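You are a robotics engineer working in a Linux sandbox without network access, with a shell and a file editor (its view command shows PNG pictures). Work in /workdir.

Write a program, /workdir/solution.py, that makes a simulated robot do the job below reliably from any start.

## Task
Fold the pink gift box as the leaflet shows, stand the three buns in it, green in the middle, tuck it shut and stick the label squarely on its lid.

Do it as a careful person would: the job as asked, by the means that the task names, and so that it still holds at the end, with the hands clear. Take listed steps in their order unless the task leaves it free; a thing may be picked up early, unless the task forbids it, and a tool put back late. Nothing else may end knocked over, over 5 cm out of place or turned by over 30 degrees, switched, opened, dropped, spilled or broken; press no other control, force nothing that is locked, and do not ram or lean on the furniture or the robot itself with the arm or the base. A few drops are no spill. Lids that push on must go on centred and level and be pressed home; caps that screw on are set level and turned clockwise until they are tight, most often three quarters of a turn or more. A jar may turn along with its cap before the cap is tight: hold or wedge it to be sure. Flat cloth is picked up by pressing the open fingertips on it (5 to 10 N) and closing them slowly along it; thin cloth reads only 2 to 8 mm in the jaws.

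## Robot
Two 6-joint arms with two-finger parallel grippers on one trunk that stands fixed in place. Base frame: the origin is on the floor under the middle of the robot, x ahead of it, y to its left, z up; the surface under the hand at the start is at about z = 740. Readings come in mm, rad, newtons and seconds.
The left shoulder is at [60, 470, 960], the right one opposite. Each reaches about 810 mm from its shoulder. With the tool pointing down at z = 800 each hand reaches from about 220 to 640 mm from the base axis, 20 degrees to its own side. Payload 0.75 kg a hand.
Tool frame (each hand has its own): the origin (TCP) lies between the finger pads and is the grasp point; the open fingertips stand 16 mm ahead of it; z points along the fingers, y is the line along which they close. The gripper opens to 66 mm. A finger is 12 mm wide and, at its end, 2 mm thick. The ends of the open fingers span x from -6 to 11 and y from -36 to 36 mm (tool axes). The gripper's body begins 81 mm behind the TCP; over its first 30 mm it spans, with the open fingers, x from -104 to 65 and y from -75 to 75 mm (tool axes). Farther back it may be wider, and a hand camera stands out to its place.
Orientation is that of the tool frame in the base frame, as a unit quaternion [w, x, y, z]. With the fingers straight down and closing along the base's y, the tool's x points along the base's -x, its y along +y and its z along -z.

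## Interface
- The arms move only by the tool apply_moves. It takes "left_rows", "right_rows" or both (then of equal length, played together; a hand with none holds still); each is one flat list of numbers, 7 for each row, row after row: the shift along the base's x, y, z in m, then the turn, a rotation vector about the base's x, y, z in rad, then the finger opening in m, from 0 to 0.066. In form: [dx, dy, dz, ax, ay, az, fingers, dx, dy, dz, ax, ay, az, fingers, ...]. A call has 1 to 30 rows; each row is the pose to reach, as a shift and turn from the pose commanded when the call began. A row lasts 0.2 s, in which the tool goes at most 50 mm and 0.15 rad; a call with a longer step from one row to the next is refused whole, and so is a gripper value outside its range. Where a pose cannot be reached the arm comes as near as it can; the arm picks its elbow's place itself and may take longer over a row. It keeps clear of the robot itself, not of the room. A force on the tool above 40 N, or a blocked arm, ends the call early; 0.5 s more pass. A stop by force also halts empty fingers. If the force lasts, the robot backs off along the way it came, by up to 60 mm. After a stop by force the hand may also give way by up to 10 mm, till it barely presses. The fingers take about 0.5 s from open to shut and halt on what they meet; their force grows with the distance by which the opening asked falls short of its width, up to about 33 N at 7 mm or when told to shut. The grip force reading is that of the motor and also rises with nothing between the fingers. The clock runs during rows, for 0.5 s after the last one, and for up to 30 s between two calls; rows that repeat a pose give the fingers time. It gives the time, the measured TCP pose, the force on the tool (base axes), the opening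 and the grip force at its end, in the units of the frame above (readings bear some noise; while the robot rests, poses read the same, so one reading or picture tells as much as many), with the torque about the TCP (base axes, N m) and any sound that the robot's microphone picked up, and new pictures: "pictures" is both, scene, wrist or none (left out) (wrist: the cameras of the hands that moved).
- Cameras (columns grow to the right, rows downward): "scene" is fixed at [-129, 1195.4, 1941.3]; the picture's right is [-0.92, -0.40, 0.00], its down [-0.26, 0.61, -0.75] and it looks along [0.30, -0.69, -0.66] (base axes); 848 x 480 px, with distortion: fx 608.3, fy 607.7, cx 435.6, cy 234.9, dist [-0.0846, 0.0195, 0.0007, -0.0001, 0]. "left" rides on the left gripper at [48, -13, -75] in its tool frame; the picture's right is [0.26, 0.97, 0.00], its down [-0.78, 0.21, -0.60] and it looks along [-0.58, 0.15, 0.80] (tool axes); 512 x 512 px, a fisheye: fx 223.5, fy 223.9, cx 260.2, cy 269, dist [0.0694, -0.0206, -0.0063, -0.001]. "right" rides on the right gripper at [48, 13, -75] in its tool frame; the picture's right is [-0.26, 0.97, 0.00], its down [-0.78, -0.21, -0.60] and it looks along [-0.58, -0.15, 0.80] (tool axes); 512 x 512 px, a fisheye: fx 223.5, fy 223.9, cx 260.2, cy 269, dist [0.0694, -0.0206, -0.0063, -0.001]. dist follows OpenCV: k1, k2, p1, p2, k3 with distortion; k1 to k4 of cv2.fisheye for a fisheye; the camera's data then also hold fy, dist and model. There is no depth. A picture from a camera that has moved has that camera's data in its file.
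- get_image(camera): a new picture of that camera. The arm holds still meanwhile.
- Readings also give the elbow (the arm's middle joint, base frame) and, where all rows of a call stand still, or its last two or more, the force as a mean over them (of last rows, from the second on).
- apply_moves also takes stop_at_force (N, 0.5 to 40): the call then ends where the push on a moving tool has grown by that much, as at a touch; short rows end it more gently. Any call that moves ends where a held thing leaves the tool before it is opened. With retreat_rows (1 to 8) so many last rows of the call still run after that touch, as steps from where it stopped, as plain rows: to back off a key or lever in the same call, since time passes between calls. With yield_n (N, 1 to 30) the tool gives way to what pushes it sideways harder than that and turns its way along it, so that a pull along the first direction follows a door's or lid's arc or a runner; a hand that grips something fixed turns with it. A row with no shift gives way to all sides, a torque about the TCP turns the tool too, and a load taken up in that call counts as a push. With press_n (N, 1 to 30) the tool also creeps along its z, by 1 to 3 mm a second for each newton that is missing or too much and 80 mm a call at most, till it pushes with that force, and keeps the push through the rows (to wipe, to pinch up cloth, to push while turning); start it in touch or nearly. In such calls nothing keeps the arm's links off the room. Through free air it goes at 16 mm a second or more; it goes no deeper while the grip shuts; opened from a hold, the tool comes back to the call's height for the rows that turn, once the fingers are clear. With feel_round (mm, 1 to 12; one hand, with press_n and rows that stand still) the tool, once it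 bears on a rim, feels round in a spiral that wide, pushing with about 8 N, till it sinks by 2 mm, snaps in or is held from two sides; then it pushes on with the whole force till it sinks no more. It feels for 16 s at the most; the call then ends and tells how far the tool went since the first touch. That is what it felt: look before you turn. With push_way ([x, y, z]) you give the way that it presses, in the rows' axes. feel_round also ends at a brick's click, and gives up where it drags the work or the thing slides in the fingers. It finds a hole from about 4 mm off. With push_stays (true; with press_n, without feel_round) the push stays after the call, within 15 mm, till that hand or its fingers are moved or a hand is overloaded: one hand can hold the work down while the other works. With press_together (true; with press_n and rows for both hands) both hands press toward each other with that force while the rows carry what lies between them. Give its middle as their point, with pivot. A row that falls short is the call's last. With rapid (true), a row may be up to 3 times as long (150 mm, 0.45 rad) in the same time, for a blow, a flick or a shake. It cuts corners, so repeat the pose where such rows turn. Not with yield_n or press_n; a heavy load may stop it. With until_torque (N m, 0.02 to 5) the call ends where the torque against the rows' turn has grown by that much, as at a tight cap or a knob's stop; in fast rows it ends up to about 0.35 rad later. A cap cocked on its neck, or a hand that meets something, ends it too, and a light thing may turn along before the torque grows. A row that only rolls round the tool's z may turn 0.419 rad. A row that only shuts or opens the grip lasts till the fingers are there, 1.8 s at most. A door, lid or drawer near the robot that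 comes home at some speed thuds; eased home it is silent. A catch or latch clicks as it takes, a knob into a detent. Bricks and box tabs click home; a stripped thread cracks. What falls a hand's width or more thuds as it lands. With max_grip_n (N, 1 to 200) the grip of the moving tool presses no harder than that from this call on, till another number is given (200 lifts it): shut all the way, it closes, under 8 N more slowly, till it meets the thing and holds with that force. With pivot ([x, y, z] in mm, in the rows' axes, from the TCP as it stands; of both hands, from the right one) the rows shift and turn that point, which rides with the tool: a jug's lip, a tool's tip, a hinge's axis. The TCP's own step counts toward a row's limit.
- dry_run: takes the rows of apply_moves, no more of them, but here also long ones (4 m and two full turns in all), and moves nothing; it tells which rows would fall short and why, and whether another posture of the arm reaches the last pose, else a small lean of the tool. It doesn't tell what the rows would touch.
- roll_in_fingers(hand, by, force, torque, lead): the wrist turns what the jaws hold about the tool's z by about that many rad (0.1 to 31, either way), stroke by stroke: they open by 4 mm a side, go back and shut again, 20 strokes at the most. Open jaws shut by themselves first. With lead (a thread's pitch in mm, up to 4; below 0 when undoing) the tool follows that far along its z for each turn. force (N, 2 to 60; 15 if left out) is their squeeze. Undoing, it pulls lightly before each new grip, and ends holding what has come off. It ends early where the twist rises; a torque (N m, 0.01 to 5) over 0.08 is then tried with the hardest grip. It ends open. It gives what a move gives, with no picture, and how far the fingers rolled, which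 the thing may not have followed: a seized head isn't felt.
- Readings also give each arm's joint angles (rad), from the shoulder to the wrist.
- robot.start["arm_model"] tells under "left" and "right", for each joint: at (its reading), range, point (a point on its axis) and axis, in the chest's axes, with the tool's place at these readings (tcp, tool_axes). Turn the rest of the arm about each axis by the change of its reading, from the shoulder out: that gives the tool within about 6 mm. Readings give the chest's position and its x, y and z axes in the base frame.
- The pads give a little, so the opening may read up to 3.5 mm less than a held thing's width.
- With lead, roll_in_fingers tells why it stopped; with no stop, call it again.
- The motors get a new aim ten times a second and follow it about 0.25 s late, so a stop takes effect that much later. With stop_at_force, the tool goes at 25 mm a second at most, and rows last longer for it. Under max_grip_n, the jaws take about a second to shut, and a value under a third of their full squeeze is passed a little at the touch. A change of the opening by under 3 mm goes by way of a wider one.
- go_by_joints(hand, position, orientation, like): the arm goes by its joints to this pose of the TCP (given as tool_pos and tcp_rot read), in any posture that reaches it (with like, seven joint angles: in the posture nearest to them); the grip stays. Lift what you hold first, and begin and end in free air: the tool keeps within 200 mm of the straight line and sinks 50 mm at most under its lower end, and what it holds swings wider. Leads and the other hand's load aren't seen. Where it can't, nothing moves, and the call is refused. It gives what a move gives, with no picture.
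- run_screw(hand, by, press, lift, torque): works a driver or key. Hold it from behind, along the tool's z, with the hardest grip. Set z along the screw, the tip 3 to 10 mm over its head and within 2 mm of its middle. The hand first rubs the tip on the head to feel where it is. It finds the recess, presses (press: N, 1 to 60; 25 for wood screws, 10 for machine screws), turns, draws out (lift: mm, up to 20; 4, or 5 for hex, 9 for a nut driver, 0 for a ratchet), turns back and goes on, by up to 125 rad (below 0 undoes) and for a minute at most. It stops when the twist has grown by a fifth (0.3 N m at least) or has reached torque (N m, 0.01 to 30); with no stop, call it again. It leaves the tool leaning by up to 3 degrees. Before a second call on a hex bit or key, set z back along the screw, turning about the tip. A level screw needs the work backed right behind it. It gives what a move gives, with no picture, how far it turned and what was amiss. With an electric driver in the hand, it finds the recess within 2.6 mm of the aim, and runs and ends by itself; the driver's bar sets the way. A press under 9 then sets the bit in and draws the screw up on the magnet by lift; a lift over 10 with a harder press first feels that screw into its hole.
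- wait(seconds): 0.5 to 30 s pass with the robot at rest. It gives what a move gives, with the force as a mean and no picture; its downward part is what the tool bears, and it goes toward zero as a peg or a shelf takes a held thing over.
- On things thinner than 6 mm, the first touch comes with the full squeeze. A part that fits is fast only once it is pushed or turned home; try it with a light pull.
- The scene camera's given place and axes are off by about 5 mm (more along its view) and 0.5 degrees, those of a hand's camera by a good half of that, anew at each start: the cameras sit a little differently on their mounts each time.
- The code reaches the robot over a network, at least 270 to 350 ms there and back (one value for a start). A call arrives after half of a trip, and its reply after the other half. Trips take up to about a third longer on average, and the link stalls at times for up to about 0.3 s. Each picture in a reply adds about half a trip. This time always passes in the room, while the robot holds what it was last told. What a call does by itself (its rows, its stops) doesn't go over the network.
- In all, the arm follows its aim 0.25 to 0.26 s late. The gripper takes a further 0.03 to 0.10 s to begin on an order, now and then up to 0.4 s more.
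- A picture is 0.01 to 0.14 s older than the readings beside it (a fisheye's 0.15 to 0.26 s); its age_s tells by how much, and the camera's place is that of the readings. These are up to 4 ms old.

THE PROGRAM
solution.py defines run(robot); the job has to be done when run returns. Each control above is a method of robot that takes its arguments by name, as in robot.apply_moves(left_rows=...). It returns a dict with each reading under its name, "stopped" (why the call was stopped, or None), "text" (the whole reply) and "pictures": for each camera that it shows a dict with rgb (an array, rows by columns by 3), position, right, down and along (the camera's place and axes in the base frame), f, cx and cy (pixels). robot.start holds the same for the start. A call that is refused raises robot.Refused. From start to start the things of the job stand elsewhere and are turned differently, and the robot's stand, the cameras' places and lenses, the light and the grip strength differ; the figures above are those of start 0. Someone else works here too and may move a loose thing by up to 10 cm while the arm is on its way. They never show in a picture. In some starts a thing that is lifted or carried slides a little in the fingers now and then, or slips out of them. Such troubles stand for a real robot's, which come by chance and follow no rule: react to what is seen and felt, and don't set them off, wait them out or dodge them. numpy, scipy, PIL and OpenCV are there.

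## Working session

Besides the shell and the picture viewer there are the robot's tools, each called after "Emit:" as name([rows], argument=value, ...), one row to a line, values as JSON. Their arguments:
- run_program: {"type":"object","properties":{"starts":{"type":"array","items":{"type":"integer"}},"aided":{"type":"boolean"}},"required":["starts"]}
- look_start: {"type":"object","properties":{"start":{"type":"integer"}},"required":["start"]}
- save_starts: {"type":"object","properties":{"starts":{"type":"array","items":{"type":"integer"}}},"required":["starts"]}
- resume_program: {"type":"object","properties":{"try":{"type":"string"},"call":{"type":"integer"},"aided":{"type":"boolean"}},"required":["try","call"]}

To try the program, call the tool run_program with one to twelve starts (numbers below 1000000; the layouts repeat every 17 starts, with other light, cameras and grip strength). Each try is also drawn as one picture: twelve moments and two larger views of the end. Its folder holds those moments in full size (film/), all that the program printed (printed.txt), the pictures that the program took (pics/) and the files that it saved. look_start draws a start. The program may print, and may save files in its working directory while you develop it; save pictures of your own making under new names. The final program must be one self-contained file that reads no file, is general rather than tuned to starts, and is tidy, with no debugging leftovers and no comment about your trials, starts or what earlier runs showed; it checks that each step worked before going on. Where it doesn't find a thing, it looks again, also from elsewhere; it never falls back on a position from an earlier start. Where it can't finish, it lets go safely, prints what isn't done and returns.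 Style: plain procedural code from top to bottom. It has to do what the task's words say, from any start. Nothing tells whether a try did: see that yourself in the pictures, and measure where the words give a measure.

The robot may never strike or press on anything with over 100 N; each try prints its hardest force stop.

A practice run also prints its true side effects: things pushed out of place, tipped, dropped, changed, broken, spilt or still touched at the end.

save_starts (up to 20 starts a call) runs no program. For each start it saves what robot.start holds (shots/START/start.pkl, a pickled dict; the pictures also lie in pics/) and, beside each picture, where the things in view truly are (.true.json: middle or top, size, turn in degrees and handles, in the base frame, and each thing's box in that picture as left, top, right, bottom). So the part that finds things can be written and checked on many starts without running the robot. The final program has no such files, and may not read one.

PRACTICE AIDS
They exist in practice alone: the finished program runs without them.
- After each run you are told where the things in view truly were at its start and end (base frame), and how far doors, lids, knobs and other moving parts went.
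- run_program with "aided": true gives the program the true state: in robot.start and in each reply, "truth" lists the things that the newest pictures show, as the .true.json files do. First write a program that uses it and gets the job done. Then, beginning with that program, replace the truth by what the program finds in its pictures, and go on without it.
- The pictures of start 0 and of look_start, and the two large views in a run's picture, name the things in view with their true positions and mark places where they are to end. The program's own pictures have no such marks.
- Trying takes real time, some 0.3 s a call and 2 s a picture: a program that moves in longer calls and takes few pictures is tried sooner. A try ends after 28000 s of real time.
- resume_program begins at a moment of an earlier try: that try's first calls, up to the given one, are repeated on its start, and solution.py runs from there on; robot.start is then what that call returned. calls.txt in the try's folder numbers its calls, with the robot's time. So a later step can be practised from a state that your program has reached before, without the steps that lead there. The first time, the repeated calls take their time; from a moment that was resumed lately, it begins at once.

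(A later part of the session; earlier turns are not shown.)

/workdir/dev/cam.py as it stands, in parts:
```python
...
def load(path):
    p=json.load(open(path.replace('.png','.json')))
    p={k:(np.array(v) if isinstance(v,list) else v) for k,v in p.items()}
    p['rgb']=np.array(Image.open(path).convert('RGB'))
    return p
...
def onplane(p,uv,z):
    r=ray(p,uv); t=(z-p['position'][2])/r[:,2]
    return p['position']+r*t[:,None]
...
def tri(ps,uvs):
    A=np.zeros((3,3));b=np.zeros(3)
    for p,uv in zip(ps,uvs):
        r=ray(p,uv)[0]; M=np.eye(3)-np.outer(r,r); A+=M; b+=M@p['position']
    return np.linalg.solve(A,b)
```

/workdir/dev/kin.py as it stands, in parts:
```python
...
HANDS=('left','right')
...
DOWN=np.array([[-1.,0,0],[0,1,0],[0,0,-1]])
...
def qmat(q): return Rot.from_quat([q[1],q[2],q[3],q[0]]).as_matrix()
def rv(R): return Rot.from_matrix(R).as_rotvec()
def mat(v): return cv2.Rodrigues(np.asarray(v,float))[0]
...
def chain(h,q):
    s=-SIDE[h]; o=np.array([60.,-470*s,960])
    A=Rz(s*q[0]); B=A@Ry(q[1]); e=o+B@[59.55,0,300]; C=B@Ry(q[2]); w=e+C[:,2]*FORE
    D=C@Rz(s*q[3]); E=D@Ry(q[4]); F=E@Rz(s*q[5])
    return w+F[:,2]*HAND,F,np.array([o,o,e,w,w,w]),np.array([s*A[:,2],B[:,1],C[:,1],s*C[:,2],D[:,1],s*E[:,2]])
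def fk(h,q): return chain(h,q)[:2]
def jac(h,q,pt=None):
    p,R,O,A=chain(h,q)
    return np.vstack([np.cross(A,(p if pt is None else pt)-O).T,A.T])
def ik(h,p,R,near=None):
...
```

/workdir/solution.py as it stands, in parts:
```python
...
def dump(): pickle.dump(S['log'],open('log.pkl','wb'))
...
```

```bash
cd /workdir/dev; cat > a7.py <<'EOF'
from kin import *
np.set_printoptions(precision=1,suppress=True,linewidth=190)
runs=[('004',9),('004',12),('003',9),('003',12),('003',13),('003',1)]
X=[];Y=[];G=[]
for k,(n,s) in enumerate(runs):
  L=pickle.load(open(f'../runs/{n}_start{s}/log.pkl','rb'))
  for hi,h in enumerate(HANDS):
    R0=qmat(L[0][h+'_tcp_rot'])
    def C(i):
        p,R=L[i]['cmd'][h][:2]
        return (p,R) if n=='004' else (p+[0.6,0,8],R@R0.T@DOWN)
    idx=range(1,81) if n=='004' else range(2,38) if h=='left' else range(39,75)
    z=ik(h,*C(idx[0]-1))
    for i in idx:
        r=L[i]; p,R=C(i); p0,Rp=C(i-1); q=ik(h,p,R); w=rv(R@Rp.T)
        for t in np.linspace(0,1,12):
            a=ik(h,p0+(p-p0)*t,mat(w*t)@Rp); D=np.array([5,13,7,2,2,5.5])/1000
            if a is not None: z=np.clip(z,a-D,a+D)
        if q is None: continue
        sg=(q-z)/D
        _,_,O,A=chain(h,q); J=jac(h,q); Ji=np.linalg.inv(J)
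        g=lambda c:(np.cross(c,[0,0,-1])*A).sum(1)
        off=np.zeros((36,6)); off[(k*2+hi)*3:(k*2+hi)*3+3]=Ji[:,:3].T*1000
        cols=list(off)+list(np.diag(sg)*(n=='004'))+list(np.diag(sg)*(n=='003'))+list(np.diag(g(R[:,0]))[1:])+list(np.diag(g(R[:,2]))[1:5])+list(np.diag(g((O[3]-O[2])/300))[1:3])+[np.diag(g((O[2]-O[0])/300))[1]]
        W=np.vstack([J[:3]/1000,J[3:]*0.15])
        y=np.r_[np.array(r[h+'_tool_pos'])-p,150*rv(fk(h,np.delete(r[h+'_joint angles'],2))[1]@R.T)]
        X.append(W@np.array(cols).T); Y.append(y); G.append(k*2+hi)
X=np.concatenate(X);Y=np.concatenate(Y); x=np.linalg.lstsq(X,Y,rcond=None)[0]; r=(Y-X@x).reshape(-1,6); G=np.array(G)
for g in range(12): print(g,r[G==g].std(0),x[3*g:3*g+3])
x=x[36:]; print('fric',x[:6],x[6:12],'gx',x[12:17],'gz',x[17:21],'fore',x[21:23],'up',x[23:])
for s in (9,12):
    L=pickle.load(open(f'../runs/004_start{s}/log.pkl','rb')); h='right'
    T=[r for r in L if 'touch' in r][:10]
    q=np.array([np.delete(r[h+'_joint angles'],2) for r in T]); J=jac(h,q[0])
    p0,R0=fk(h,q[0]); qc=np.array([ik(h,p0+[0,0,r['touch']-770],R0) for r in T])
    tau=np.array([jac(h,a).T@np.r_[np.array(r[h+'_ft_force'])/1000,r[h+'_torque']] for r,a in zip(T,q)])
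    print([(round(np.polyfit(tau[2:,j],(q-qc)[2:,j],1)[0]*1000,1),round(np.ptp(tau[:,j]),1)) for j in range(6)])
    print(np.c_[(q-qc)*1000,tau][::3])
EOF
python3 a7.py | sed 's/np.float64//g'
```

```text
0 [0.8 0.6 1.  0.5 0.5 0.5] [ 0.1  0.8 -0.6]
1 [0.6 0.7 1.  0.5 0.5 0.6] [-1.1 -0.8  3. ]
2 [0.6 0.7 1.1 0.5 0.5 0.6] [ 0.4  0.1 -2.5]
3 [0.6 0.7 0.9 0.7 0.4 0.6] [-0.8 -0.2  5.7]
4 [1.  0.9 1.  0.3 0.4 0.5] [0.7 0.2 0. ]
5 [0.9 0.8 0.8 0.6 0.4 0.5] [-0.9 -0.4  3.4]
6 [0.8 0.7 0.9 0.5 0.4 0.4] [ 0.7 -0.3 -2. ]
7 [0.8 0.7 0.7 0.8 0.6 0.5] [-0.8  0.3  5.8]
8 [0.8 0.7 0.8 0.4 0.4 0.5] [-0.5  0.1 -0.6]
9 [0.6 0.5 1.  0.9 0.6 0.5] [-0.4  0.2  3.3]
10 [0.8 1.  1.1 0.5 0.4 0.5] [ 0.1 -0.3 -0.3]
11 [1.1 1.1 1.4 0.6 0.5 0.4] [-1.  -0.2  2.9]
fric [ -5.2 -11.9  -7.2  -1.5  -1.2  -3.4] [ -3.4 -11.   -6.9  -1.5  -0.9  -5.7] gx [-0.6  1.2 -1.4 -1.  -4.2] gz [ 2.2  3.1 10.3  5.9] fore [12.7  7.4] up [14.6]
[((2.1), (0.7)), ((5.3), (7.6)), ((1.2), (2.0)), ((20.4), (0.3)), ((4.6), (0.4)), ((21.0), (0.8))]
[[  0.    0.   -0.    0.    0.   -0.   -0.4  -2.5  -1.4  -0.   -0.4   0. ]
 [  0.  -17.1   2.3   3.5  -0.6   3.9  -0.5  -4.8  -0.4  -0.1  -0.2   0.3]
 [ -2.  -32.5   4.9   0.8  -1.6  12.8  -0.8  -8.2  -1.   -0.1  -0.4   0.6]
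 [ -2.  -48.    7.    0.1  -3.   20.8  -0.6 -10.    0.6  -0.3  -0.4   0.9]]
[((2.7), (0.9)), ((4.6), (6.9)), ((2.2), (0.7)), ((11.8), (0.2)), ((5.8), (1.6)), ((25.2), (0.3))]
[[ -0.   -0.   -0.   -0.    0.    0.   -0.5  -2.1  -1.5   0.2  -0.1   0. ]
 [ -0.  -13.    4.    1.9   0.5   2.6  -0.4  -3.9  -1.3   0.2   0.4   0.1]
 [ -0.  -25.1   2.3   3.5   4.6   6.3  -0.5  -7.2  -1.5   0.3   0.9   0.2]
 [  2.  -34.5   3.    4.2   8.2   8.    0.1  -9.   -1.7   0.4   1.5   0.3]]
```

```bash
cd /workdir/dev; python3 -c "
from cam import *
g=lambda s:load(f'../shots/{s}/pics/000_scene.png')
print(tri([g(0),g(9),g(13)],[[418,430],[127,236],[212,160]]))
for z in (780,800,820,833): print(z,onplane(g(13),[[283,478]],z)[0],onplane(g(3),[[1410-848,700-480],[1300-848,930-480]],z)[:,0],onplane(g(0),[[418,430],[418,442]],z).round())
"
cat > v3.py <<'EOF'
from kin import *
from cam import *
L=pickle.load(open(f'../runs/003_start9/log.pkl','rb'))
W=Image.new('RGB',(1600,800))
for i,k in enumerate([3,-1]):
    im=L[k]['pictures']['left']['rgb']; im=(255*(im/255.)**0.5).astype(np.uint8)
    W.paste(Image.fromarray(im[150:500,85:435]).resize((800,800),Image.BICUBIC),(800*i,0))
W.save('../pics/a.png')
EOF
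python3 v3.py
```

```text
[171.4747437  608.71912226 802.4862832 ]
780 [ 166.38764364 -313.0947584   780.        ] [224.67373491 231.13429908] [[177. 584. 780.]
 [165. 610. 780.]]
800 [ 166.3603423  -328.71365759  800.        ] [220.0094915  226.30159246] [[172. 595. 800.]
 [160. 620. 800.]]
820 [ 166.33304096 -344.33255678  820.        ] [215.34524809 221.46888583] [[166. 605. 820.]
 [155. 630. 820.]]
833 [ 166.31529509 -354.48484125  833.        ] [212.31348987 218.32762652] [[163. 612. 833.]
 [152. 636. 833.]]
```

View /workdir/pics/a.png

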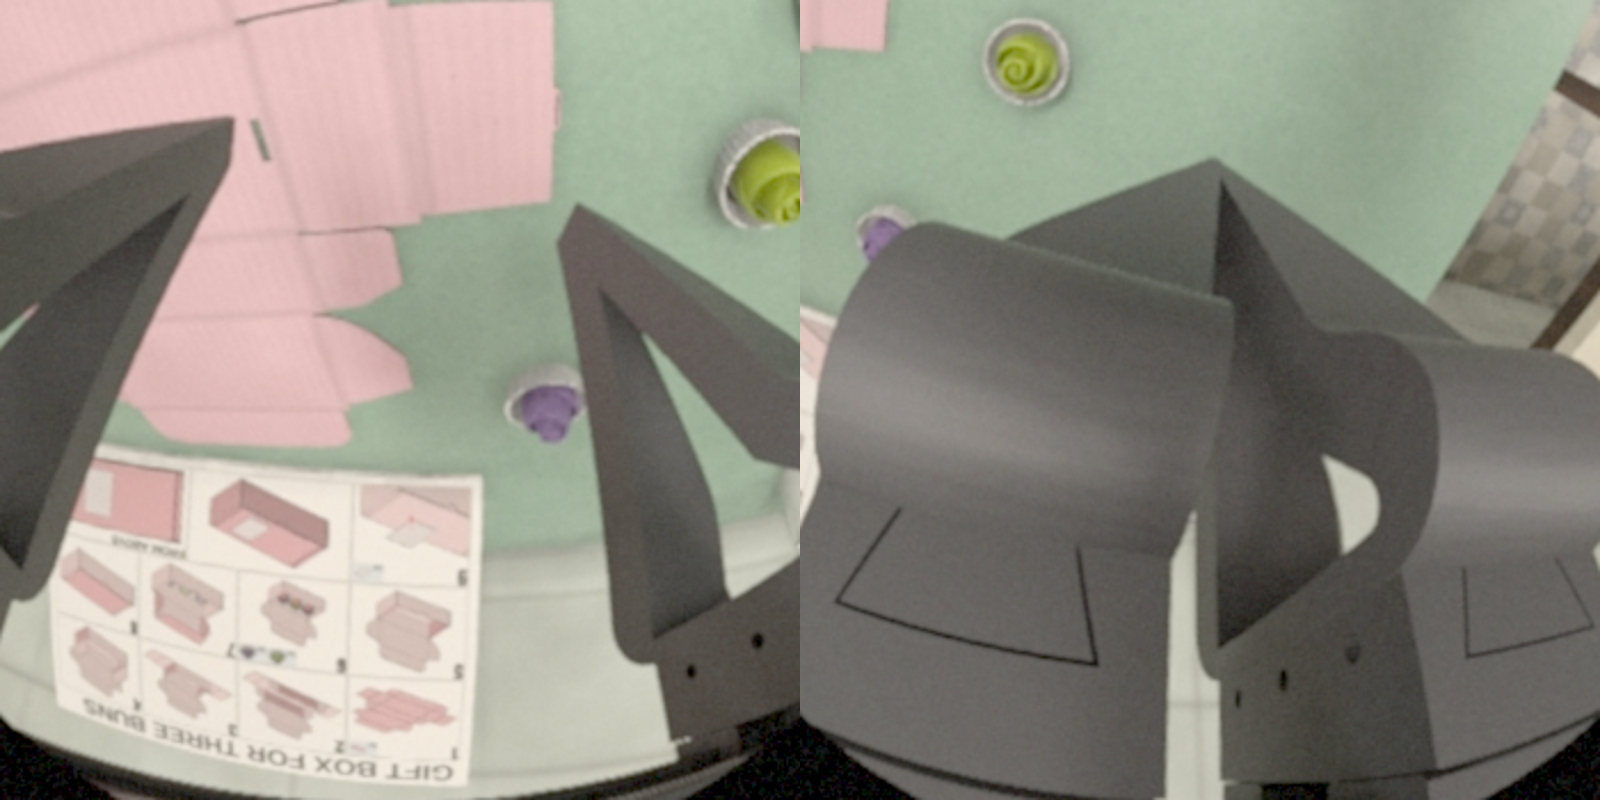

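```bash
mkdir -p /workdir/src && cd /workdir/src && cat > 10_arm.py <<'EOF'
import cv2
import numpy as np
from scipy.ndimage import map_coordinates
from scipy.spatial.transform import Rotation

HANDS = ("left", "right")
SIDE = {"left": 1, "right": -1}
OTHER = {"left": "right", "right": "left"}
TABLE = 740.0
UP = np.array([0.0, 0.0, 1.0])
DOWN = np.diag([-1.0, 1.0, -1.0])

# The arm: link lengths (mm), joint limits (rad), friction dead bands (rad), give (rad per N mm).
UPPER, KNEE = np.hypot(300, 59.55), np.arctan2(59.55, 300)
FORE, HAND, TIP = 300.0, 199.7, 16.0
Q_LOW = np.array([-3.0, -1.78, 0.32, -3.0, -1.8, -3.0])
Q_HIGH = np.array([3.0, 1.2, 3.05, 3.0, 2.16, 3.0])
DEAD_BAND = np.array([4.6, 11.7, 7.1, 1.5, 1.1, 4.5]) / 1000
GIVE = 1 / np.array([43e3, 200e3, 170e3, 78e3, 37e3, 10.4e3])

# What the program knows: the robot, its last reply, both arms, the box.
W = {}


class Trouble(Exception):
    """A step did not work out."""


# ---------------------------------------------------------------- geometry

def rot_x(a):
    c, s = np.cos(a), np.sin(a)
    return np.array([[1, 0, 0], [0, c, -s], [0, s, c]])


def rot_y(a):
    c, s = np.cos(a), np.sin(a)
    return np.array([[c, 0, s], [0, 1, 0], [-s, 0, c]])


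def rot_z(a):
    c, s = np.cos(a), np.sin(a)
    return np.array([[c, -s, 0], [s, c, 0], [0, 0, 1]])


def rx(deg):
    return rot_x(np.radians(deg))


def ry(deg):
    return rot_y(np.radians(deg))


def rz(deg):
    return rot_z(np.radians(deg))


def turn(vector):
    return cv2.Rodrigues(np.asarray(vector, float))[0]


def turn_of(R):
    return Rotation.from_matrix(R).as_rotvec()


def vec(*values):
    return np.array(values, float)


def norm(v):
    return np.linalg.norm(v, axis=-1)


def unit(v):
    return v / (norm(v)[..., None] + 1e-12)


def aim(heading, lean, roll=0):
    """Fingers leaning from straight down toward a heading; at roll 0 the camera trails them."""
    return rz(heading) @ ry(-lean) @ DOWN @ rz(roll)


# ---------------------------------------------------------------- kinematics

def chain(hand, q):
    """TCP, tool axes, joint points and joint axes of the nominal arm."""
    s = -SIDE[hand]
    shoulder = vec(60, -470 * s, 960)
    A = rot_z(s * q[0])
    B = A @ rot_y(q[1])
    C = B @ rot_y(q[2])
    D = C @ rot_z(s * q[3])
    E = D @ rot_y(q[4])
    R = E @ rot_z(s * q[5])
    elbow = shoulder + B @ vec(59.55, 0, 300)
    wrist = elbow + C[:, 2] * FORE
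    points = np.array([shoulder, shoulder, elbow, wrist, wrist, wrist])
    axes = np.array([s * A[:, 2], B[:, 1], C[:, 1], s * C[:, 2], D[:, 1], s * E[:, 2]])
    return wrist + R[:, 2] * HAND, R, points, axes


def jacobian(hand, q, ahead=0.0):
    p, R, points, axes = chain(hand, q)
    return np.vstack([np.cross(axes, p + R[:, 2] * ahead - points).T, axes.T])


def nominal_joints(hand, p, R, near):
    """Joints of the nominal arm for a TCP pose, in the wrist posture nearest to `near`, or None."""
    s = -SIDE[hand]
    w = p - R[:, 2] * HAND - vec(60, -470 * s, 960)
    c = (w @ w - UPPER ** 2 - FORE ** 2) / (2 * UPPER * FORE)
    if abs(c) > 1:
        return None
    bend = np.arccos(c)
    pitch = np.arctan2(np.hypot(w[0], w[1]), w[2]) - np.arctan2(FORE * np.sin(bend), UPPER + FORE * c)
    yaw = np.arctan2(w[1], w[0])
    M = (rot_z(yaw) @ rot_y(pitch + bend)).T @ R
    both = [vec(s * yaw, pitch - KNEE, bend + KNEE, s * np.arctan2(f * M[1, 2], f * M[0, 2]),
                f * np.arccos(np.clip(M[2, 2], -1, 1)), s * np.arctan2(f * M[2, 1], -f * M[2, 0]))
            for f in (1, -1)]
    return min(both, key=lambda q: np.abs(q - near)[3:].sum())


def sag(hand, q):
    """How far each joint rests beyond its command under the arm's weight."""
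    _, R, points, axes = chain(hand, q)
    lever = np.cross(-UP, axes)
    return (lever @ R[:, 0] * vec(0, -0.6, 1.2, -1.4, -1.0, -4.2)
            + lever @ R[:, 2] * vec(0, 2.2, 3.1, 10.3, 5.9, 0)
            + lever @ (points[3] - points[2]) * vec(0, 12.7, 7.4, 0, 0, 0) / 300
            + lever @ (points[2] - points[0]) * vec(0, 14.6, 0, 0, 0, 0) / 300) / 1000


def tip_pose(hand, q, cal=None):
    """True fingertip pose at joint readings q.

    cal: joint offsets (0:6, mrad), shift and turn of the arm's foot (6:12), of its camera (12:18).
    """
    cal = W[hand]["cal"] if cal is None else cal
    p, R = chain(hand, q + cal[:6] / 1000)[:2]
    B, foot = turn(cal[9:12] / 1000), vec(60, 470 * SIDE[hand], 830)
    return foot + cal[6:9] + B @ (p + R[:, 2] * TIP - foot), B @ R


def joints_for(hand, p, R, near=None):
    """Joint readings that put the true fingertips at a pose, or None if it is out of reach."""
    cal = W[hand]["cal"]
    B, foot = turn(cal[9:12] / 1000), vec(60, 470 * SIDE[hand], 830)
    near = vec(0, 0, 0, 0, 9, 0) if near is None else near
    q = nominal_joints(hand, foot + B.T @ (p - R[:, 2] * TIP - foot - cal[6:9]), B.T @ R, near)
    if q is None:
        return None
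    if near[4] == 9 and q[4] < 0:
        q[3:] = q[3] - np.copysign(np.pi, q[3]), -q[4], q[5] - np.copysign(np.pi, q[5])
    q = q - cal[:6] / 1000
    return q if (q > Q_LOW).all() and (q < Q_HIGH).all() else None


def read_tcp(reply, hand):
    w, x, y, z = reply[hand + "_tcp_rot"]
    return vec(*reply[hand + "_tool_pos"]), Rotation.from_quat([x, y, z, w]).as_matrix()


def read_joints(reply, hand):
    """The joint readings, sharpened by the finer reading of the tool's pose."""
    q = np.delete(vec(*reply[hand + "_joint angles"]), 2)
    p, R = chain(hand, q)[:2]
    p_read, R_read = read_tcp(reply, hand)
    weight = vec(6, 6, 6, 800, 800, 800)
    J = jacobian(hand, q) * weight[:, None]
    miss = np.r_[p_read - p, turn_of(R_read @ R.T)] * weight
    return q + np.linalg.solve(J.T @ J + np.eye(6) * 1400 ** 2, J.T @ miss)


# ---------------------------------------------------------------- motion

def begin(robot):
    W.clear()
    W.update(robot=robot, heard=[])
    for hand in HANDS:
        q = read_joints(robot.start, hand)
        W[hand] = dict(cal=np.zeros(18), goal=q, gap=66.0, push=np.zeros(3), trim=np.zeros(6),
                       way=np.zeros(6), command=(chain(hand, q - sag(hand, q))[0], DOWN), drift=0)
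    take_reply(robot.start)


def take_reply(reply):
    W["reply"] = reply
    for hand in HANDS:
        W[hand]["q"] = read_joints(reply, hand)


def tip(hand):
    """Where the fingertips are."""
    return tip_pose(hand, W[hand]["q"])


def goal(hand):
    """Where the fingertips were last sent."""
    return tip_pose(hand, W[hand]["goal"])


def command_for(hand, q, way, push):
    """The TCP command under which the joints come to q and the fingertips push as told."""
    load = GIVE * (jacobian(hand, q, TIP)[:3].T @ push)
    ordered = q + DEAD_BAND * way - sag(hand, q) + load + W[hand]["trim"]
    return chain(hand, np.clip(ordered, Q_LOW - 0.03, Q_HIGH + 0.015))[:2]


def play(tracks, hold=0, **options):
    """Send rows of (joints, gap, push) per hand. A hand without a track rests in its dead band."""
    count = max(len(track) for track in tracks.values()) + hold
    for first in range(0, count, 30):
        rows, begun = {}, {hand: W[hand]["goal"] for hand in HANDS}
        for hand in HANDS:
            arm = W[hand]
            if hand not in tracks:
                if not arm["way"].any() or options.get("pictures") == "wrist":
                    continue
                arm["way"] = np.zeros(6)
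            track = tracks.get(hand) or [(arm["goal"], arm["gap"], arm["push"])]
            p0, R0 = arm["command"]
            rows[hand + "_rows"] = []
            for k in range(first, min(first + 30, count)):
                q, arm["gap"], arm["push"] = track[min(k, len(track) - 1)]
                arm["way"] = np.clip(arm["way"] + (q - arm["goal"]) / 0.0006, -1, 1)
                arm["goal"] = q
                p, R = arm["command"] = command_for(hand, q, arm["way"], arm["push"])
                row = np.r_[(p - p0) / 1000, turn_of(R @ R0.T), np.clip(arm["gap"], 0, 66) / 1000]
                rows[hand + "_rows"] += row.tolist()
        last = first + 30 >= count
        reply = W["robot"].apply_moves(**rows, **{k: v for k, v in options.items() if last or k != "pictures"})
        take_reply(reply)
        short = [key for key in reply if "out of reach" in key]
        if reply["stopped"] or short:
            for hand in HANDS:
                if hand + "_rows" in rows:
                    W[hand].update(command=read_tcp(reply, hand), goal=W[hand]["q"], drift=0,
                                   way=np.zeros(6), trim=np.zeros(6), push=np.zeros(3))
            raise Trouble("the arm stopped: %s" % (reply["stopped"] or reply[short[0]]))
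    return reply


def pose(p=None, R=None, gap=None, push=(0, 0, 0)):
    """A waypoint for the fingertips; what is left out stays as it is."""
    return dict(p=p, R=R, gap=gap, push=vec(*push))


def plan(paths, speed):
    """Rows along straight lines through each hand's waypoints; hands reach their n-th together."""
    tracks = {hand: [] for hand in paths}
    state = {hand: (*goal(hand), W[hand]["gap"], W[hand]["push"], W[hand]["goal"]) for hand in paths}
    for k in range(max(len(path) for path in paths.values())):
        ends, steps = {}, 1
        for hand, path in paths.items():
            point, (p0, R0, gap0, push0, _) = path[min(k, len(path) - 1)], state[hand]
            p, R, gap = (old if point[key] is None else point[key]
                         for key, old in (("p", p0), ("R", R0), ("gap", gap0)))
            ends[hand] = (p, R, gap, point["push"])
            steps = max(steps, norm(p - p0) / (0.2 * speed), norm(turn_of(R @ R0.T)) / 0.1,
                        abs(gap - gap0) / (0.4 * speed), norm(point["push"] - push0) / 4)
        steps = int(np.ceil(steps - 1e-6))
        for hand, (p, R, gap, push) in ends.items():
            p0, R0, gap0, push0, q = state[hand]
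            swing = turn_of(R @ R0.T)
            for t in np.arange(1, steps + 1) / steps:
                after = joints_for(hand, p0 + (p - p0) * t, turn(swing * t) @ R0, q)
                if after is None or np.abs(after - q).max() > 0.7:
                    raise Trouble("the %s hand cannot reach %s" % (hand, np.round(p0 + (p - p0) * t)))
                q = after
                tracks[hand].append((q, gap0 + (gap - gap0) * t, push0 + (push - push0) * t))
            state[hand] = (p, R, gap, push, q)
    return tracks


def move(hand, *path, speed=100, **options):
    return play(plan({hand: path}, speed), **options)


def move_both(paths, speed=100, **options):
    return play(plan(paths, speed), **options)


def travel(targets, **options):
    """Go through free air by the joints; the fingertips keep above the straight line's height."""
    ends = {hand: joints_for(hand, point["p"], point["R"]) for hand, point in targets.items()}
    if any(q is None for q in ends.values()):
        raise Trouble("a hand cannot reach %s" % [np.round(point["p"]) for point in targets.values()])
    steps = 2
    while True:
        tracks, worst = {}, 0
        for hand, end in ends.items():
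            arm, point = W[hand], targets[hand]
            p0, R0 = start = goal(hand)
            gap = arm["gap"] if point["gap"] is None else point["gap"]
            tracks[hand], q0 = [], arm["goal"]
            for t in np.arange(1, steps + 1) / steps:
                q = arm["goal"] + (end - arm["goal"]) * t
                p, R = tip_pose(hand, q)
                line = start[0] + (point["p"] - start[0]) * t
                for _ in range(3):
                    J = jacobian(hand, q, TIP)[:3, :3]
                    q[:3] += np.linalg.solve(J.T @ J + np.eye(3) * 30 ** 2, J.T @ (line - p))
                    q = np.clip(q, Q_LOW, Q_HIGH)
                    p, R = tip_pose(hand, q)
                worst = max(worst, norm(p - p0) / 32, norm(turn_of(R @ R0.T)) / 0.115, np.abs(q - q0).max() / 0.2)
                p0, R0, q0 = p, R, q
                tracks[hand].append((q, gap, np.zeros(3)))
        if worst <= 1 or steps > 150:
            break
        steps = int(steps * min(worst, 4)) + 1
    for hand in ends:
        W[hand]["trim"] = np.zeros(6)
    reply = play(tracks, **options)
    for hand in ends:
        learn_command(hand)
    return reply


def learn_command(hand):
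    """In free air, what the hand misses its goal by tells where the robot's own command stands."""
    arm = W[hand]
    arm["drift"] += 1
    gain = max(1 / arm["drift"], 0.15)
    (p, R), (p_goal, R_goal) = chain(hand, arm["q"])[:2], chain(hand, arm["goal"])[:2]
    arm["command"] = (arm["command"][0] + gain * (p - p_goal),
                      turn(gain * turn_of(R @ R_goal.T)) @ arm["command"][1])


def settle(*hands, within=0.7, tries=3):
    """Trim the command until the hands, which must be free to move, stand at their goals."""
    for _ in range(tries):
        off = [hand for hand in hands if norm(tip(hand)[0] - goal(hand)[0]) > within]
        if not off:
            return
        for hand in off:
            arm = W[hand]
            miss = arm["goal"] - arm["q"]
            back = miss * arm["way"] <= 0
            arm["trim"] = arm["trim"] + miss * (np.abs(arm["way"]) > 0.5)
            arm["way"] = np.where(back, np.clip(miss / 0.001, -1, 1), arm["way"])
        play({hand: [] for hand in off}, hold=1)
EOF
cat > 20_see.py <<'EOF'


# ---------------------------------------------------------------- cameras

def hand_camera(hand, q, cal=None):
    """True place and axes (right, down, along) of a hand's camera."""
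    cal = W[hand]["cal"] if cal is None else cal
    p, R = tip_pose(hand, q, cal)
    place, axes = W[hand]["mount"]
    return p + R @ (place + cal[12:15]), R @ turn(cal[15:18] / 1000) @ axes


def given_camera(picture):
    axes = np.array([picture["right"], picture["down"], picture["along"]], float).T
    return vec(*picture["position"]), turn(turn_of(axes))


def note_cameras():
    start = W["robot"].start
    for hand in HANDS:
        p, R = tip(hand)
        place, axes = given_camera(start["pictures"][hand])
        W[hand]["mount"] = R.T @ (place - p), R.T @ axes
    W["scene"] = given_camera(start["pictures"]["scene"])


def view_of(camera, reply):
    """A picture with its camera's pose and the channels that the searches use."""
    view = dict(reply["pictures"][camera], camera=camera)
    view["joints"] = {hand: read_joints(reply, hand) for hand in HANDS}
    view["gaps"] = {hand: reply[hand + "_finger_gap"] for hand in HANDS}
    view["at"], view["axes"] = W["scene"] if camera == "scene" else hand_camera(camera, view["joints"][camera])
    rgb = view["smooth"] = cv2.GaussianBlur(np.asarray(view["rgb"], np.float32), (0, 0), 0.6)
    view["pink"] = (rgb[..., 0] - rgb[..., 1]) / (rgb[..., 0] + rgb[..., 1] + 20)
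    return view


def look(camera):
    reply = W["robot"].get_image(camera=camera)
    if "left_tool_pos" in reply:
        take_reply(reply)
    return view_of(camera, dict(W["reply"], pictures=reply["pictures"]))


def to_pixels(view, c):
    """Pixels of points given in the camera's axes."""
    d = view["dist"]
    if view["model"] == "fisheye":
        r = np.hypot(c[..., 0], c[..., 1]) + 1e-9
        t = np.arctan2(r, c[..., 2])
        t2 = np.minimum(t * t, 2.0)
        k = t * (1 + t2 * (d[0] + t2 * (d[1] + t2 * (d[2] + t2 * d[3])))) / r
        x, y = k * c[..., 0], k * c[..., 1]
    else:
        depth = np.maximum(c[..., 2], 1)
        a, b = c[..., 0] / depth, c[..., 1] / depth
        r2 = np.minimum(a * a + b * b, 1.5)
        k = 1 + r2 * (d[0] + r2 * (d[1] + r2 * d[4]))
        x = a * k + 2 * d[2] * a * b + d[3] * (r2 + 2 * a * a)
        y = b * k + d[2] * (r2 + 2 * b * b) + 2 * d[3] * a * b
    return np.stack([view["f"] * x + view["cx"], view["fy"] * y + view["cy"]], -1)


def project(view, points):
    return to_pixels(view, (points - view["at"]) @ view["axes"])


def rays(view, pixels):
    """Directions in the base frame of the rays through pixels."""
    pixels = np.asarray(pixels, float).reshape(-1, 2)
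    x, y = (pixels[:, 0] - view["cx"]) / view["f"], (pixels[:, 1] - view["cy"]) / view["fy"]
    d = vec(*view["dist"])
    if view["model"] == "fisheye":
        r, t = np.hypot(x, y) + 1e-9, np.linspace(0, 1.4, 500)
        t = np.interp(r, t * np.polyval(np.r_[d[::-1], 1], t * t), t)
        c = np.c_[np.sin(t) * x / r, np.sin(t) * y / r, np.cos(t)]
    else:
        c = unit(np.c_[cv2.undistortPoints(np.c_[x, y][:, None], np.eye(3), d)[:, 0], np.ones(len(x))])
    return c @ view["axes"].T


def on_level(view, pixels, z):
    way = rays(view, pixels)
    return view["at"] + way * ((z - view["at"][2]) / np.minimum(way[:, 2], -1e-3))[:, None]


def sample(image, pixels):
    """Values of an image at a two-dimensional array of pixels; zero outside it."""
    pixels = pixels.astype(np.float32)
    return cv2.remap(image, pixels[..., 0], pixels[..., 1], cv2.INTER_LINEAR)


def level_grid(x0, x1, y0, y1, z, step):
    x, y = np.meshgrid(np.arange(x0, x1, step), np.arange(y0, y1, step), indexing="ij")
    return np.stack([x, y, np.full(x.shape, float(z))], -1)


def solve(residuals, x, scale=None, rounds=3, plain=0):
    """Gauss-Newton steps; all but the last `plain` residuals count less beyond `scale`."""
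    for _ in range(rounds):
        r = residuals(x)
        J = np.array([(residuals(x + d) - r) / 0.01 for d in np.eye(len(x)) * 0.01]).T
        weight = np.ones(len(r)) if scale is None else 1 / (1 + (r / scale) ** 2)
        weight[len(r) - plain:] = 1
        information = J.T @ (J * weight[:, None]) + np.eye(len(x)) * 1e-9
        x = x - np.linalg.solve(information, J.T @ (r * weight))
    return x, residuals(x), information


# ---------------------------------------------------------------- the flat blank as a calibration target

# Box axes: x toward the lid, y to the left, origin on the table under the middle of the floor.
CARD = 2.9
HALF_OUTLINE = np.array([
    (-110, 10.5), (-110, 101), (-108, 101), (-106, 123), (-92, 147.7), (-58.5, 147.7), (-55, 144),
    (-53.3, 147), (-53.3, 162.2), (-49, 162.2), (-49, 168.5), (-46, 224.2), (-10, 224.2), (-9, 227), (0, 227),
    (9, 227), (10, 224.2), (46, 224.2), (49, 168.5), (49, 162.2), (53.3, 162.2), (53.3, 147), (55, 144),
    (58.5, 147.7), (92, 147.7), (106, 123), (107, 111), (114, 104), (119.5, 112), (131, 125.5),
    (154.5, 141.3), (185, 141.3), (202.3, 93.2), (209, 93.2), (209, 87.8), (239, 87.8), (246, 86.5),
    (253, 82), (258, 75), (260, 66), (260, 0)], float)


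def outline_samples():
    points, normals = [], []
    for a, b in zip(HALF_OUTLINE[:-1], HALF_OUTLINE[1:]):
        length, way = norm(b - a), unit(b - a)
        for t in np.arange(3, length - 2.9, 4) if length >= 10 else ():
            for s in (1, -1):
                points.append((a[0] + way[0] * t, s * (a[1] + way[1] * t), CARD))
                normals.append((-way[1], s * way[0], 0))
    return np.array(points), np.array(normals)


def box_frame(place):
    """Origin and axes for a place (x, y, heading in degrees)."""
    return vec(place[0], place[1], TABLE), rz(place[2])


def search_blank(view):
    """The place at which the blank's shape best covers the pink in a view."""
    step = 5
    pink = sample(view["pink"], project(view, level_grid(-100, 850, -550, 550, TABLE, step)))
    evidence = ((pink > 0.09).astype(np.float32) - (pink < -0.05))
    outline = np.r_[HALF_OUTLINE, HALF_OUTLINE[::-1] * (1, -1)]
    best = (-np.inf, None)
    for heading in range(-72, 73, 3):
        shape = np.zeros((121, 121), np.float32)
        corners = (outline @ rz(heading)[:2, :2].T)[:, ::-1] / step + 60
        cv2.fillPoly(shape, [np.round(corners * 16).astype(np.int32)], 1.0, shift=4)
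        shape = 2 * shape - cv2.dilate(shape, np.ones((9, 9)))
        _, score, _, (column, row) = cv2.minMaxLoc(cv2.matchTemplate(evidence, shape, cv2.TM_CCORR))
        if score > best[0]:
            best = (score, vec(-100 + (row + 60) * step, -550 + (column + 60) * step, heading))
    return best[1]


def peak(profiles, allowed):
    """Per row: the place (in samples, refined) and the height of the highest allowed value."""
    rows = np.arange(len(profiles))
    k = np.clip((profiles * allowed).argmax(1), 1, profiles.shape[1] - 2)
    before, top, after = profiles[rows, k - 1], profiles[rows, k], profiles[rows, k + 1]
    fine = np.clip(0.5 * (before - after) / np.minimum(before - 2 * top + after, -1e-6), -1, 1)
    return k + fine, top * allowed[rows, k]


def camera_over_blank(view, place):
    """The camera's pose in the blank's axes, from the blank's outline; None if that does not fit."""
    points, normals = outline_samples()
    origin, B = box_frame(place)
    at, axes = B.T @ (view["at"] - origin), B.T @ view["axes"]
    red = view["smooth"][..., 0] - 0.5 * view["smooth"][..., 1]
    for reach in (24, 16, 10, 6, 4, 3):
        pixels = to_pixels(view, (points - at) @ axes)
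        along = to_pixels(view, (points + np.cross(normals, UP) - at) @ axes) - pixels
        across = unit(np.c_[along[:, 1], -along[:, 0]])
        across *= np.sign(((to_pixels(view, (points + normals - at) @ axes) - pixels) * across).sum(1))[:, None]
        lines = pixels[:, None] + across[:, None] * np.arange(-reach - 3, reach + 3.1, 0.5)[:, None]
        pink, level = sample(view["pink"], lines), sample(red, lines)
        k, height = peak(level[:, 4:-8] - level[:, 8:-4], (pink[:, :-12] > 0.06) & (pink[:, 12:] < -0.04))
        good = height > 8
        if good.sum() < 90:
            return None
        found = (pixels + across * (k / 2 - reach)[:, None])[good]
        x, misses, information = solve(
            lambda x: ((to_pixels(view, (points[good] - at - x[:3]) @ (turn(x[3:] / 200) @ axes)) - found)
                       * across[good]).sum(1), np.zeros(6), max(0.5, reach / 6))
        at, axes = at + x[:3], turn(x[3:] / 200) @ axes
    if np.median(np.abs(misses)) > 0.45:
        return None
    return at, axes, np.linalg.inv(information)


def fit_arms(sights, place):
    """Find both arms' errors and the blank's place from the cameras' poses over the blank."""
    spread = vec(20, 15, 15, 60, 40, 40, 5, 5, 5, 10, 10, 10, 3, 3, 3, 5, 5, 5)
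    weights = [np.linalg.inv(np.linalg.cholesky(fit[2] + np.eye(6) * 0.3 ** 2)) for _, fit in sights]

    def residuals(x):
        origin, B = box_frame(x[36:])
        out = []
        for (view, (at, axes, _)), weight in zip(sights, weights):
            hand = view["camera"]
            p, R = hand_camera(hand, view["joints"][hand], x[:18] if hand == "left" else x[18:36])
            M = B.T @ R @ axes.T
            out.append(weight @ np.r_[B.T @ (p - origin) - at, 100 * (M - M.T)[[2, 0, 1], [1, 2, 0]]])
        return np.concatenate(out + [x[:36] / np.tile(spread, 2)])

    x, misses, _ = solve(residuals, np.r_[W["left"]["cal"], W["right"]["cal"], place], rounds=2)
    x, misses, _ = solve(residuals, x, scale=3, rounds=2, plain=36)
    W["left"]["cal"], W["right"]["cal"] = x[:18], x[18:36]
    return x[36:], norm(misses[:-36].reshape(-1, 6))


def park(*hands, gap=66):
    travel({hand: pose(vec(300, 370 * SIDE[hand], 960), DOWN, gap) for hand in hands})


def calibrate():
    """Look at the blank from several postures; this tells the arms' errors and the blank's place."""
    place = search_blank(view_of("scene", W["robot"].start))
    postures = [((370, 170, 950), 70, 10, 0), ((430, 170, 900), 130, 30, -20), ((270, 160, 900), 20, 35, 10),
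                ((330, 130, 860), 60, 35, 80), ((420, 150, 880), 95, 25, 160), ((330, 150, 870), 60, 20, -90),
                ((400, 130, 860), 60, 0, -20)]
    sights = []
    for (x, y, z), heading, lean, roll in postures:
        reply = travel({hand: pose(vec(x, SIDE[hand] * y, z), aim(-SIDE[hand] * heading, lean, SIDE[hand] * roll), 66)
                        for hand in HANDS}, hold=2, pictures="wrist")
        for hand in HANDS:
            view = view_of(hand, reply)
            fit = camera_over_blank(view, place) or camera_over_blank(view, search_blank(view))
            if fit:
                sights.append((view, fit))
        place, misses = fit_arms(sights, place)
    print("calibration", len(sights), place, np.round(misses, 1), W["left"]["cal"].round(1), W["right"]["cal"].round(1))  # DEV
    W["place"] = place
EOF
cat > 80_dev.py <<'EOF'


# ---------------------------------------------------------------- DEV
import pickle, os, time, sys, traceback
np.set_printoptions(precision=1, suppress=True, linewidth=200)
LOG = []
_print = print
def print(*a, **k):
    with open('log.txt', 'a') as f: _print('[%d]' % DEV['n'], *a, **k, file=f)
def say(*a): _print(*a); print(*a)
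DEV = dict(n=0, truth={}, t0=time.time())
class Spy:
    def __init__(s, robot): s.r = robot; s.start = robot.start; s.Refused = robot.Refused
    def __getattr__(s, name):
        def call(**k):
            r = getattr(s.r, name)(**k)
            DEV['n'] += 1
            for t in r.get('truth', []): DEV['truth'][t['name'].replace('pink gift box ', '')] = dict(t, n=DEV['n'])
            extra = {a: b for a, b in r.items() if not a.startswith(('left_', 'right_', 'chest', 'left joints', 'right joints', 'stops so')) and a not in ('text', 'time_s', 'truth', 'pictures') and b}
            if extra: print(name, extra)
            with open('log.pkl', 'ab') as f: pickle.dump(dict(r, n=DEV['n'], call=name, arms={h: dict(W[h]) for h in HANDS}, place=W.get('place'), box=dict(W.get('box', {}))), f)
            return r
        return call
def mark(name):
    pickle.dump(({k: v for k, v in W.items() if k != 'robot'}, DEV['n']), open('mark_%s.pkl' % name, 'wb'))
    print('MARK', name, 'call', DEV['n'], 't', W['reply']['time_s'], 'real', int(time.time() - DEV['t0']))
def restore(robot, path):
    d, DEV['n'] = pickle.load(open(path, 'rb')); W.update(d); W['robot'] = robot; take_reply(robot.start)
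def short(n): return ''.join(w[0] for w in n.split()).upper()
def truth(tag=''):
    T = {k: v for k, v in DEV['truth'].items() if v['n'] == DEV['n']}
    b = T.get('pink gift box')
    print(tag, b and (b['centre'], b['yaw'] + 90, b['tilt']), ' '.join('%s=%.0f' % (short(k), v['now']) for k, v in sorted(T.items()) if 'now' in v and abs(v['now']) > 0.7))
def where(hand, tag=''):
    o, B = box_frame(W['place'])
    print(tag, hand, 'tip', B.T @ (tip(hand)[0] - o), 'miss', B.T @ (tip(hand)[0] - goal(hand)[0]), 'F', B.T @ vec(*W['reply'][hand + '_ft_force']), 'gap', W['reply'][hand + '_finger_gap'])
def run(robot):
    try: dev(Spy(robot))
    except Exception: say(traceback.format_exc()[-900:])
    print('real', int(time.time() - DEV['t0']))
EOF
cat > /workdir/b.sh <<'EOF'
#!/bin/bash
# dev build: b.sh experiment.py
cd /workdir; cat src/[1-7]*.py src/80_dev.py > dev/sol.py; cat dev/sol.py dev/$1 > solution.py; python3 -m py_compile solution.py
EOF
chmod +x /workdir/b.sh; cd /workdir/dev; cat > fake.py <<'EOF'
"""Kinematic stand-in for checking rows and reach offline."""
import sys, importlib.util, pickle, numpy as np, os
spec=importlib.util.spec_from_file_location('s','/workdir/solution.py'); s=importlib.util.module_from_spec(spec); spec.loader.exec_module(s)
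class Fake:
    class Refused(Exception): pass
    def __init__(f,start=9):
        f.start=pickle.load(open(f'/workdir/shots/{start}/start.pkl','rb')); f.r=dict(f.start); f.t=0; f.rows=[]
    def get_image(f,camera): return f.r
    def apply_moves(f,**k):
        r=dict(f.r)
        for h in s.HANDS:
            if h+'_rows' not in k: continue
            A=np.array(k[h+'_rows']).reshape(-1,7); B=np.r_[np.zeros((1,7)),A]
            for a,b in zip(B[:-1],B[1:]):
                assert s.norm(b[:3]-a[:3])<=0.05 and s.norm(s.turn_of(s.turn(b[3:6])@s.turn(a[3:6]).T))<=0.15,(h,a,b)
            q=s.W[h]['goal']; p,R=s.chain(h,q)[:2]; x,y,z,w=s.Rotation.from_matrix(R).as_quat()
            if abs(q[4])<0.25 or q[2]<0.5: print('  near singular',s.DEV['n']+1,h,np.round(q,2).tolist())
            r[h+'_tool_pos']=p; r[h+'_tcp_rot']=[w,x,y,z]; r[h+'_joint angles']=np.insert(q,2,0); r[h+'_finger_gap']=A[-1,6]*1000
        f.t+=len(A)*0.2+0.85; r['time_s']=f.t; f.r=r; return r
if __name__=='__main__':
    os.makedirs('/tmp/fake',exist_ok=True); os.chdir('/tmp/fake'); os.system('rm -f log.*')
    s.camera_over_blank=lambda *a:None; s.fit_arms=lambda a,p:(p,[]); sb=s.search_blank; s.search_blank=lambda v: sb(v) if v['camera']=='scene' else None
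    f=Fake(int(sys.argv[1]) if len(sys.argv)>1 else 9)
    def restore(robot,path):
        d,s.DEV['n']=pickle.load(open(path,'rb')); s.W.update(d); s.W['robot']=robot; f.r=dict(d['reply'],pictures=f.start['pictures'])
    s.restore=restore; s.DEV['fake']=True
    s.run(f); print('fake ok',s.DEV['n'],'calls',int(f.t),'s',s.W.get('place'))
EOF
cat > e4.py <<'EOF'
def dev(robot):
    begin(robot); note_cameras(); calibrate(); mark('cal')
    travel({'left':pose(vec(300,110,930),aim(-75,65,0),66),'right':pose(vec(330,-60,820),rz(-90)@DOWN,0)})
    for g in (0,66):
        for a in (-90,-45,0,45,90,135,180)[::1 if g==0 else -2]:
            travel({'right':pose(vec(330,-60,820),rz(a)@DOWN,g)},hold=4); look('left')
    print(W['reply'].keys())
    park('left'); move('right',pose(vec(330,-60,880),gap=0))
    for hd,ln,ro in ((90,0,0),(90,30,90),(90,40,180-30)):
        travel({'right':pose(vec(350,-20,800),aim(hd,ln,ro),0)}); where('right','high')
        move('right',pose(vec(350,-20,752)),speed=50); where('right','low'); settle('right'); where('right','settled'); look('right')
        for z in (748,745,743,741,739,736,733):
            move('right',pose(vec(350,-20,z)),speed=20); where('right',z)
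        for f in (0,4,8,12):
            move('right',pose(vec(350,-20,743),push=(0,0,-f)),speed=20,hold=2); where('right','push %d'%f); print((W['right']['q']-W['right']['goal'])*1000)
        look('right')
        move('right',pose(vec(350,-20,800)))
EOF
../b.sh e4.py; time python3 fake.py
```

```text
  near singular 4 left [0.84, 0.14, 2.22, 0.57, 0.22, -2.13]
  near singular 4 right [0.84, 0.14, 2.22, 0.57, 0.22, -2.13]
fake ok 81 calls 145 s [355.  20.   0.]
real	0m1.549s
user	0m1.532s
sys	0m0.167s
```

Emit:
run_program(starts=[9], aided=true)

```text
start 9: the program ran to its end; ended at 171 s after 90 calls; force stops 0; side effects: none; picture: runs/005_start9/film.png
truly, at the start (base frame, mm): pink gift box middle [351.0, 5.0, 741.0], turned -90.0 degrees; purple cased bun middle [291.0, 362.0, 759.0], turned -103.0 degrees; green cased bun middle [383.0, 335.0, 759.0], turned -61.0 degrees; purple cased bun middle [547.0, 235.0, 759.0], turned 18.0 degrees; order label middle [438.0, -392.0, 815.0], turned -74.0 degrees; pink gift box right outer wall middle [351.0, -127.0, 741.0], turned to -0.0 degrees (shut 90.0, open 0.0); pink gift box right front ear middle [272.0, -117.0, 741.0], turned to -0.0 degrees (shut 90.0, open 0.0); pink gift box right wall top middle [351.0, -160.0, 741.0], turned to -0.0 degrees (shut 90.0, open 0.0); pink gift box right back ear middle [430.0, -117.0, 741.0], turned to 0.0 degrees (shut 90.0, open 0.0); pink gift box front wall middle [271.0, 5.0, 741.0], turned to 0.0 degrees (shut 90.0, open 0.0); pink gift box right inner wall middle [351.0, -191.0, 741.0], turned to -0.0 degrees (shut 90.0, open 0.0); pink gift box back wall middle [432.0, 5.0, 741.0], turned to -0.0 degrees (shut 90.0, open 0.0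); pink gift box right lid wing middle [511.0, -108.0, 741.0], turned to 0.0 degrees (shut 90.0, open 0.0); pink gift box lid middle [510.0, 5.0, 741.0], turned to -0.0 degrees (shut 90.0, open 0.0); pink gift box left inner wall middle [351.0, 202.0, 741.0], turned to -0.0 degrees (shut 90.0, open 0.0); pink gift box left outer wall middle [351.0, 138.0, 741.0], turned to -0.0 degrees (shut 90.0, open 0.0)
truly, at the end (base frame, mm): pink gift box middle [346.0, 3.0, 742.0], turned -90.0 degrees; purple cased bun middle [291.0, 362.0, 759.0], turned -103.0 degrees; green cased bun middle [383.0, 335.0, 759.0], turned -61.0 degrees; purple cased bun middle [547.0, 235.0, 759.0], turned 18.0 degrees; order label middle [438.0, -392.0, 815.0], turned -74.0 degrees; pink gift box back wall middle [427.0, 3.0, 742.0], turned to 0.0 degrees (shut 90.0, open 0.0); pink gift box front wall middle [266.0, 3.0, 742.0], turned to 0.1 degrees (shut 90.0, open 0.0); pink gift box right outer wall middle [346.0, -130.0, 742.0], turned to 0.0 degrees (shut 90.0, open 0.0); pink gift box right back ear middle [425.0, -119.0, 742.0], turned to 0.0 degrees (shut 90.0, open 0.0); pink gift box right front ear middle [267.0, -120.0, 742.0], turned to 0.0 degrees (shut 90.0, open 0.0); pink gift box right wall top middle [346.0, -162.0, 742.0], turned to -0.0 degrees (shut 90.0, open 0.0); pink gift box lid middle [506.0, 3.0, 742.0], turned to 0.0 degrees (shut 90.0, open 0.0); pink gift box right inner wall middle [346.0, -194.0, 742.0], turned to -0.0 degrees (shut 90.0, open 0.0); pink gift box left outer wall middle [346.0, 135.0, 742.0], turned to -0.0 degrees (shut 90.0, open 0.0); pink gift box right lid wing middle [506.0, -110.0, 742.0], turned to 0.0 degrees (shut 90.0, open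 0.0); pink gift box left back ear middle [425.0, 125.0, 742.0], turned to 0.1 degrees (shut 90.0, open 0.0)
truly, parts that move: pink gift box right outer wall turns from 90 (shut) to 0 (open) degrees: -0 at the start, -0 to -0 on the way, 0 at the end; pink gift box right front ear turns from 90 (shut) to 0 (open) degrees: -0 at the start, -0 to -0 on the way, 0 at the end; pink gift box right wall top turns from 90 (shut) to 0 (open) degrees: -0 at the start, -0 to -0 on the way, -0 at the end; pink gift box right back ear turns from 90 (shut) to 0 (open) degrees: 0 at the start, 0 to 0 on the way, 0 at the end; pink gift box front wall turns from 90 (shut) to 0 (open) degrees: 0 at the start, 0 to 0.1 on the way, 0.1 at the end; pink gift box right inner wall turns from 90 (shut) to 0 (open) degrees: -0 at the start, -0 to -0 on the way, -0 at the end; pink gift box back wall turns from 90 (shut) to 0 (open) degrees: -0 at the start, -0 to -0 on the way, 0 at the end; pink gift box right lid wing turns from 90 (shut) to 0 (open) degrees: 0 at the start, 0 to 0 on the way, 0 at the end
```

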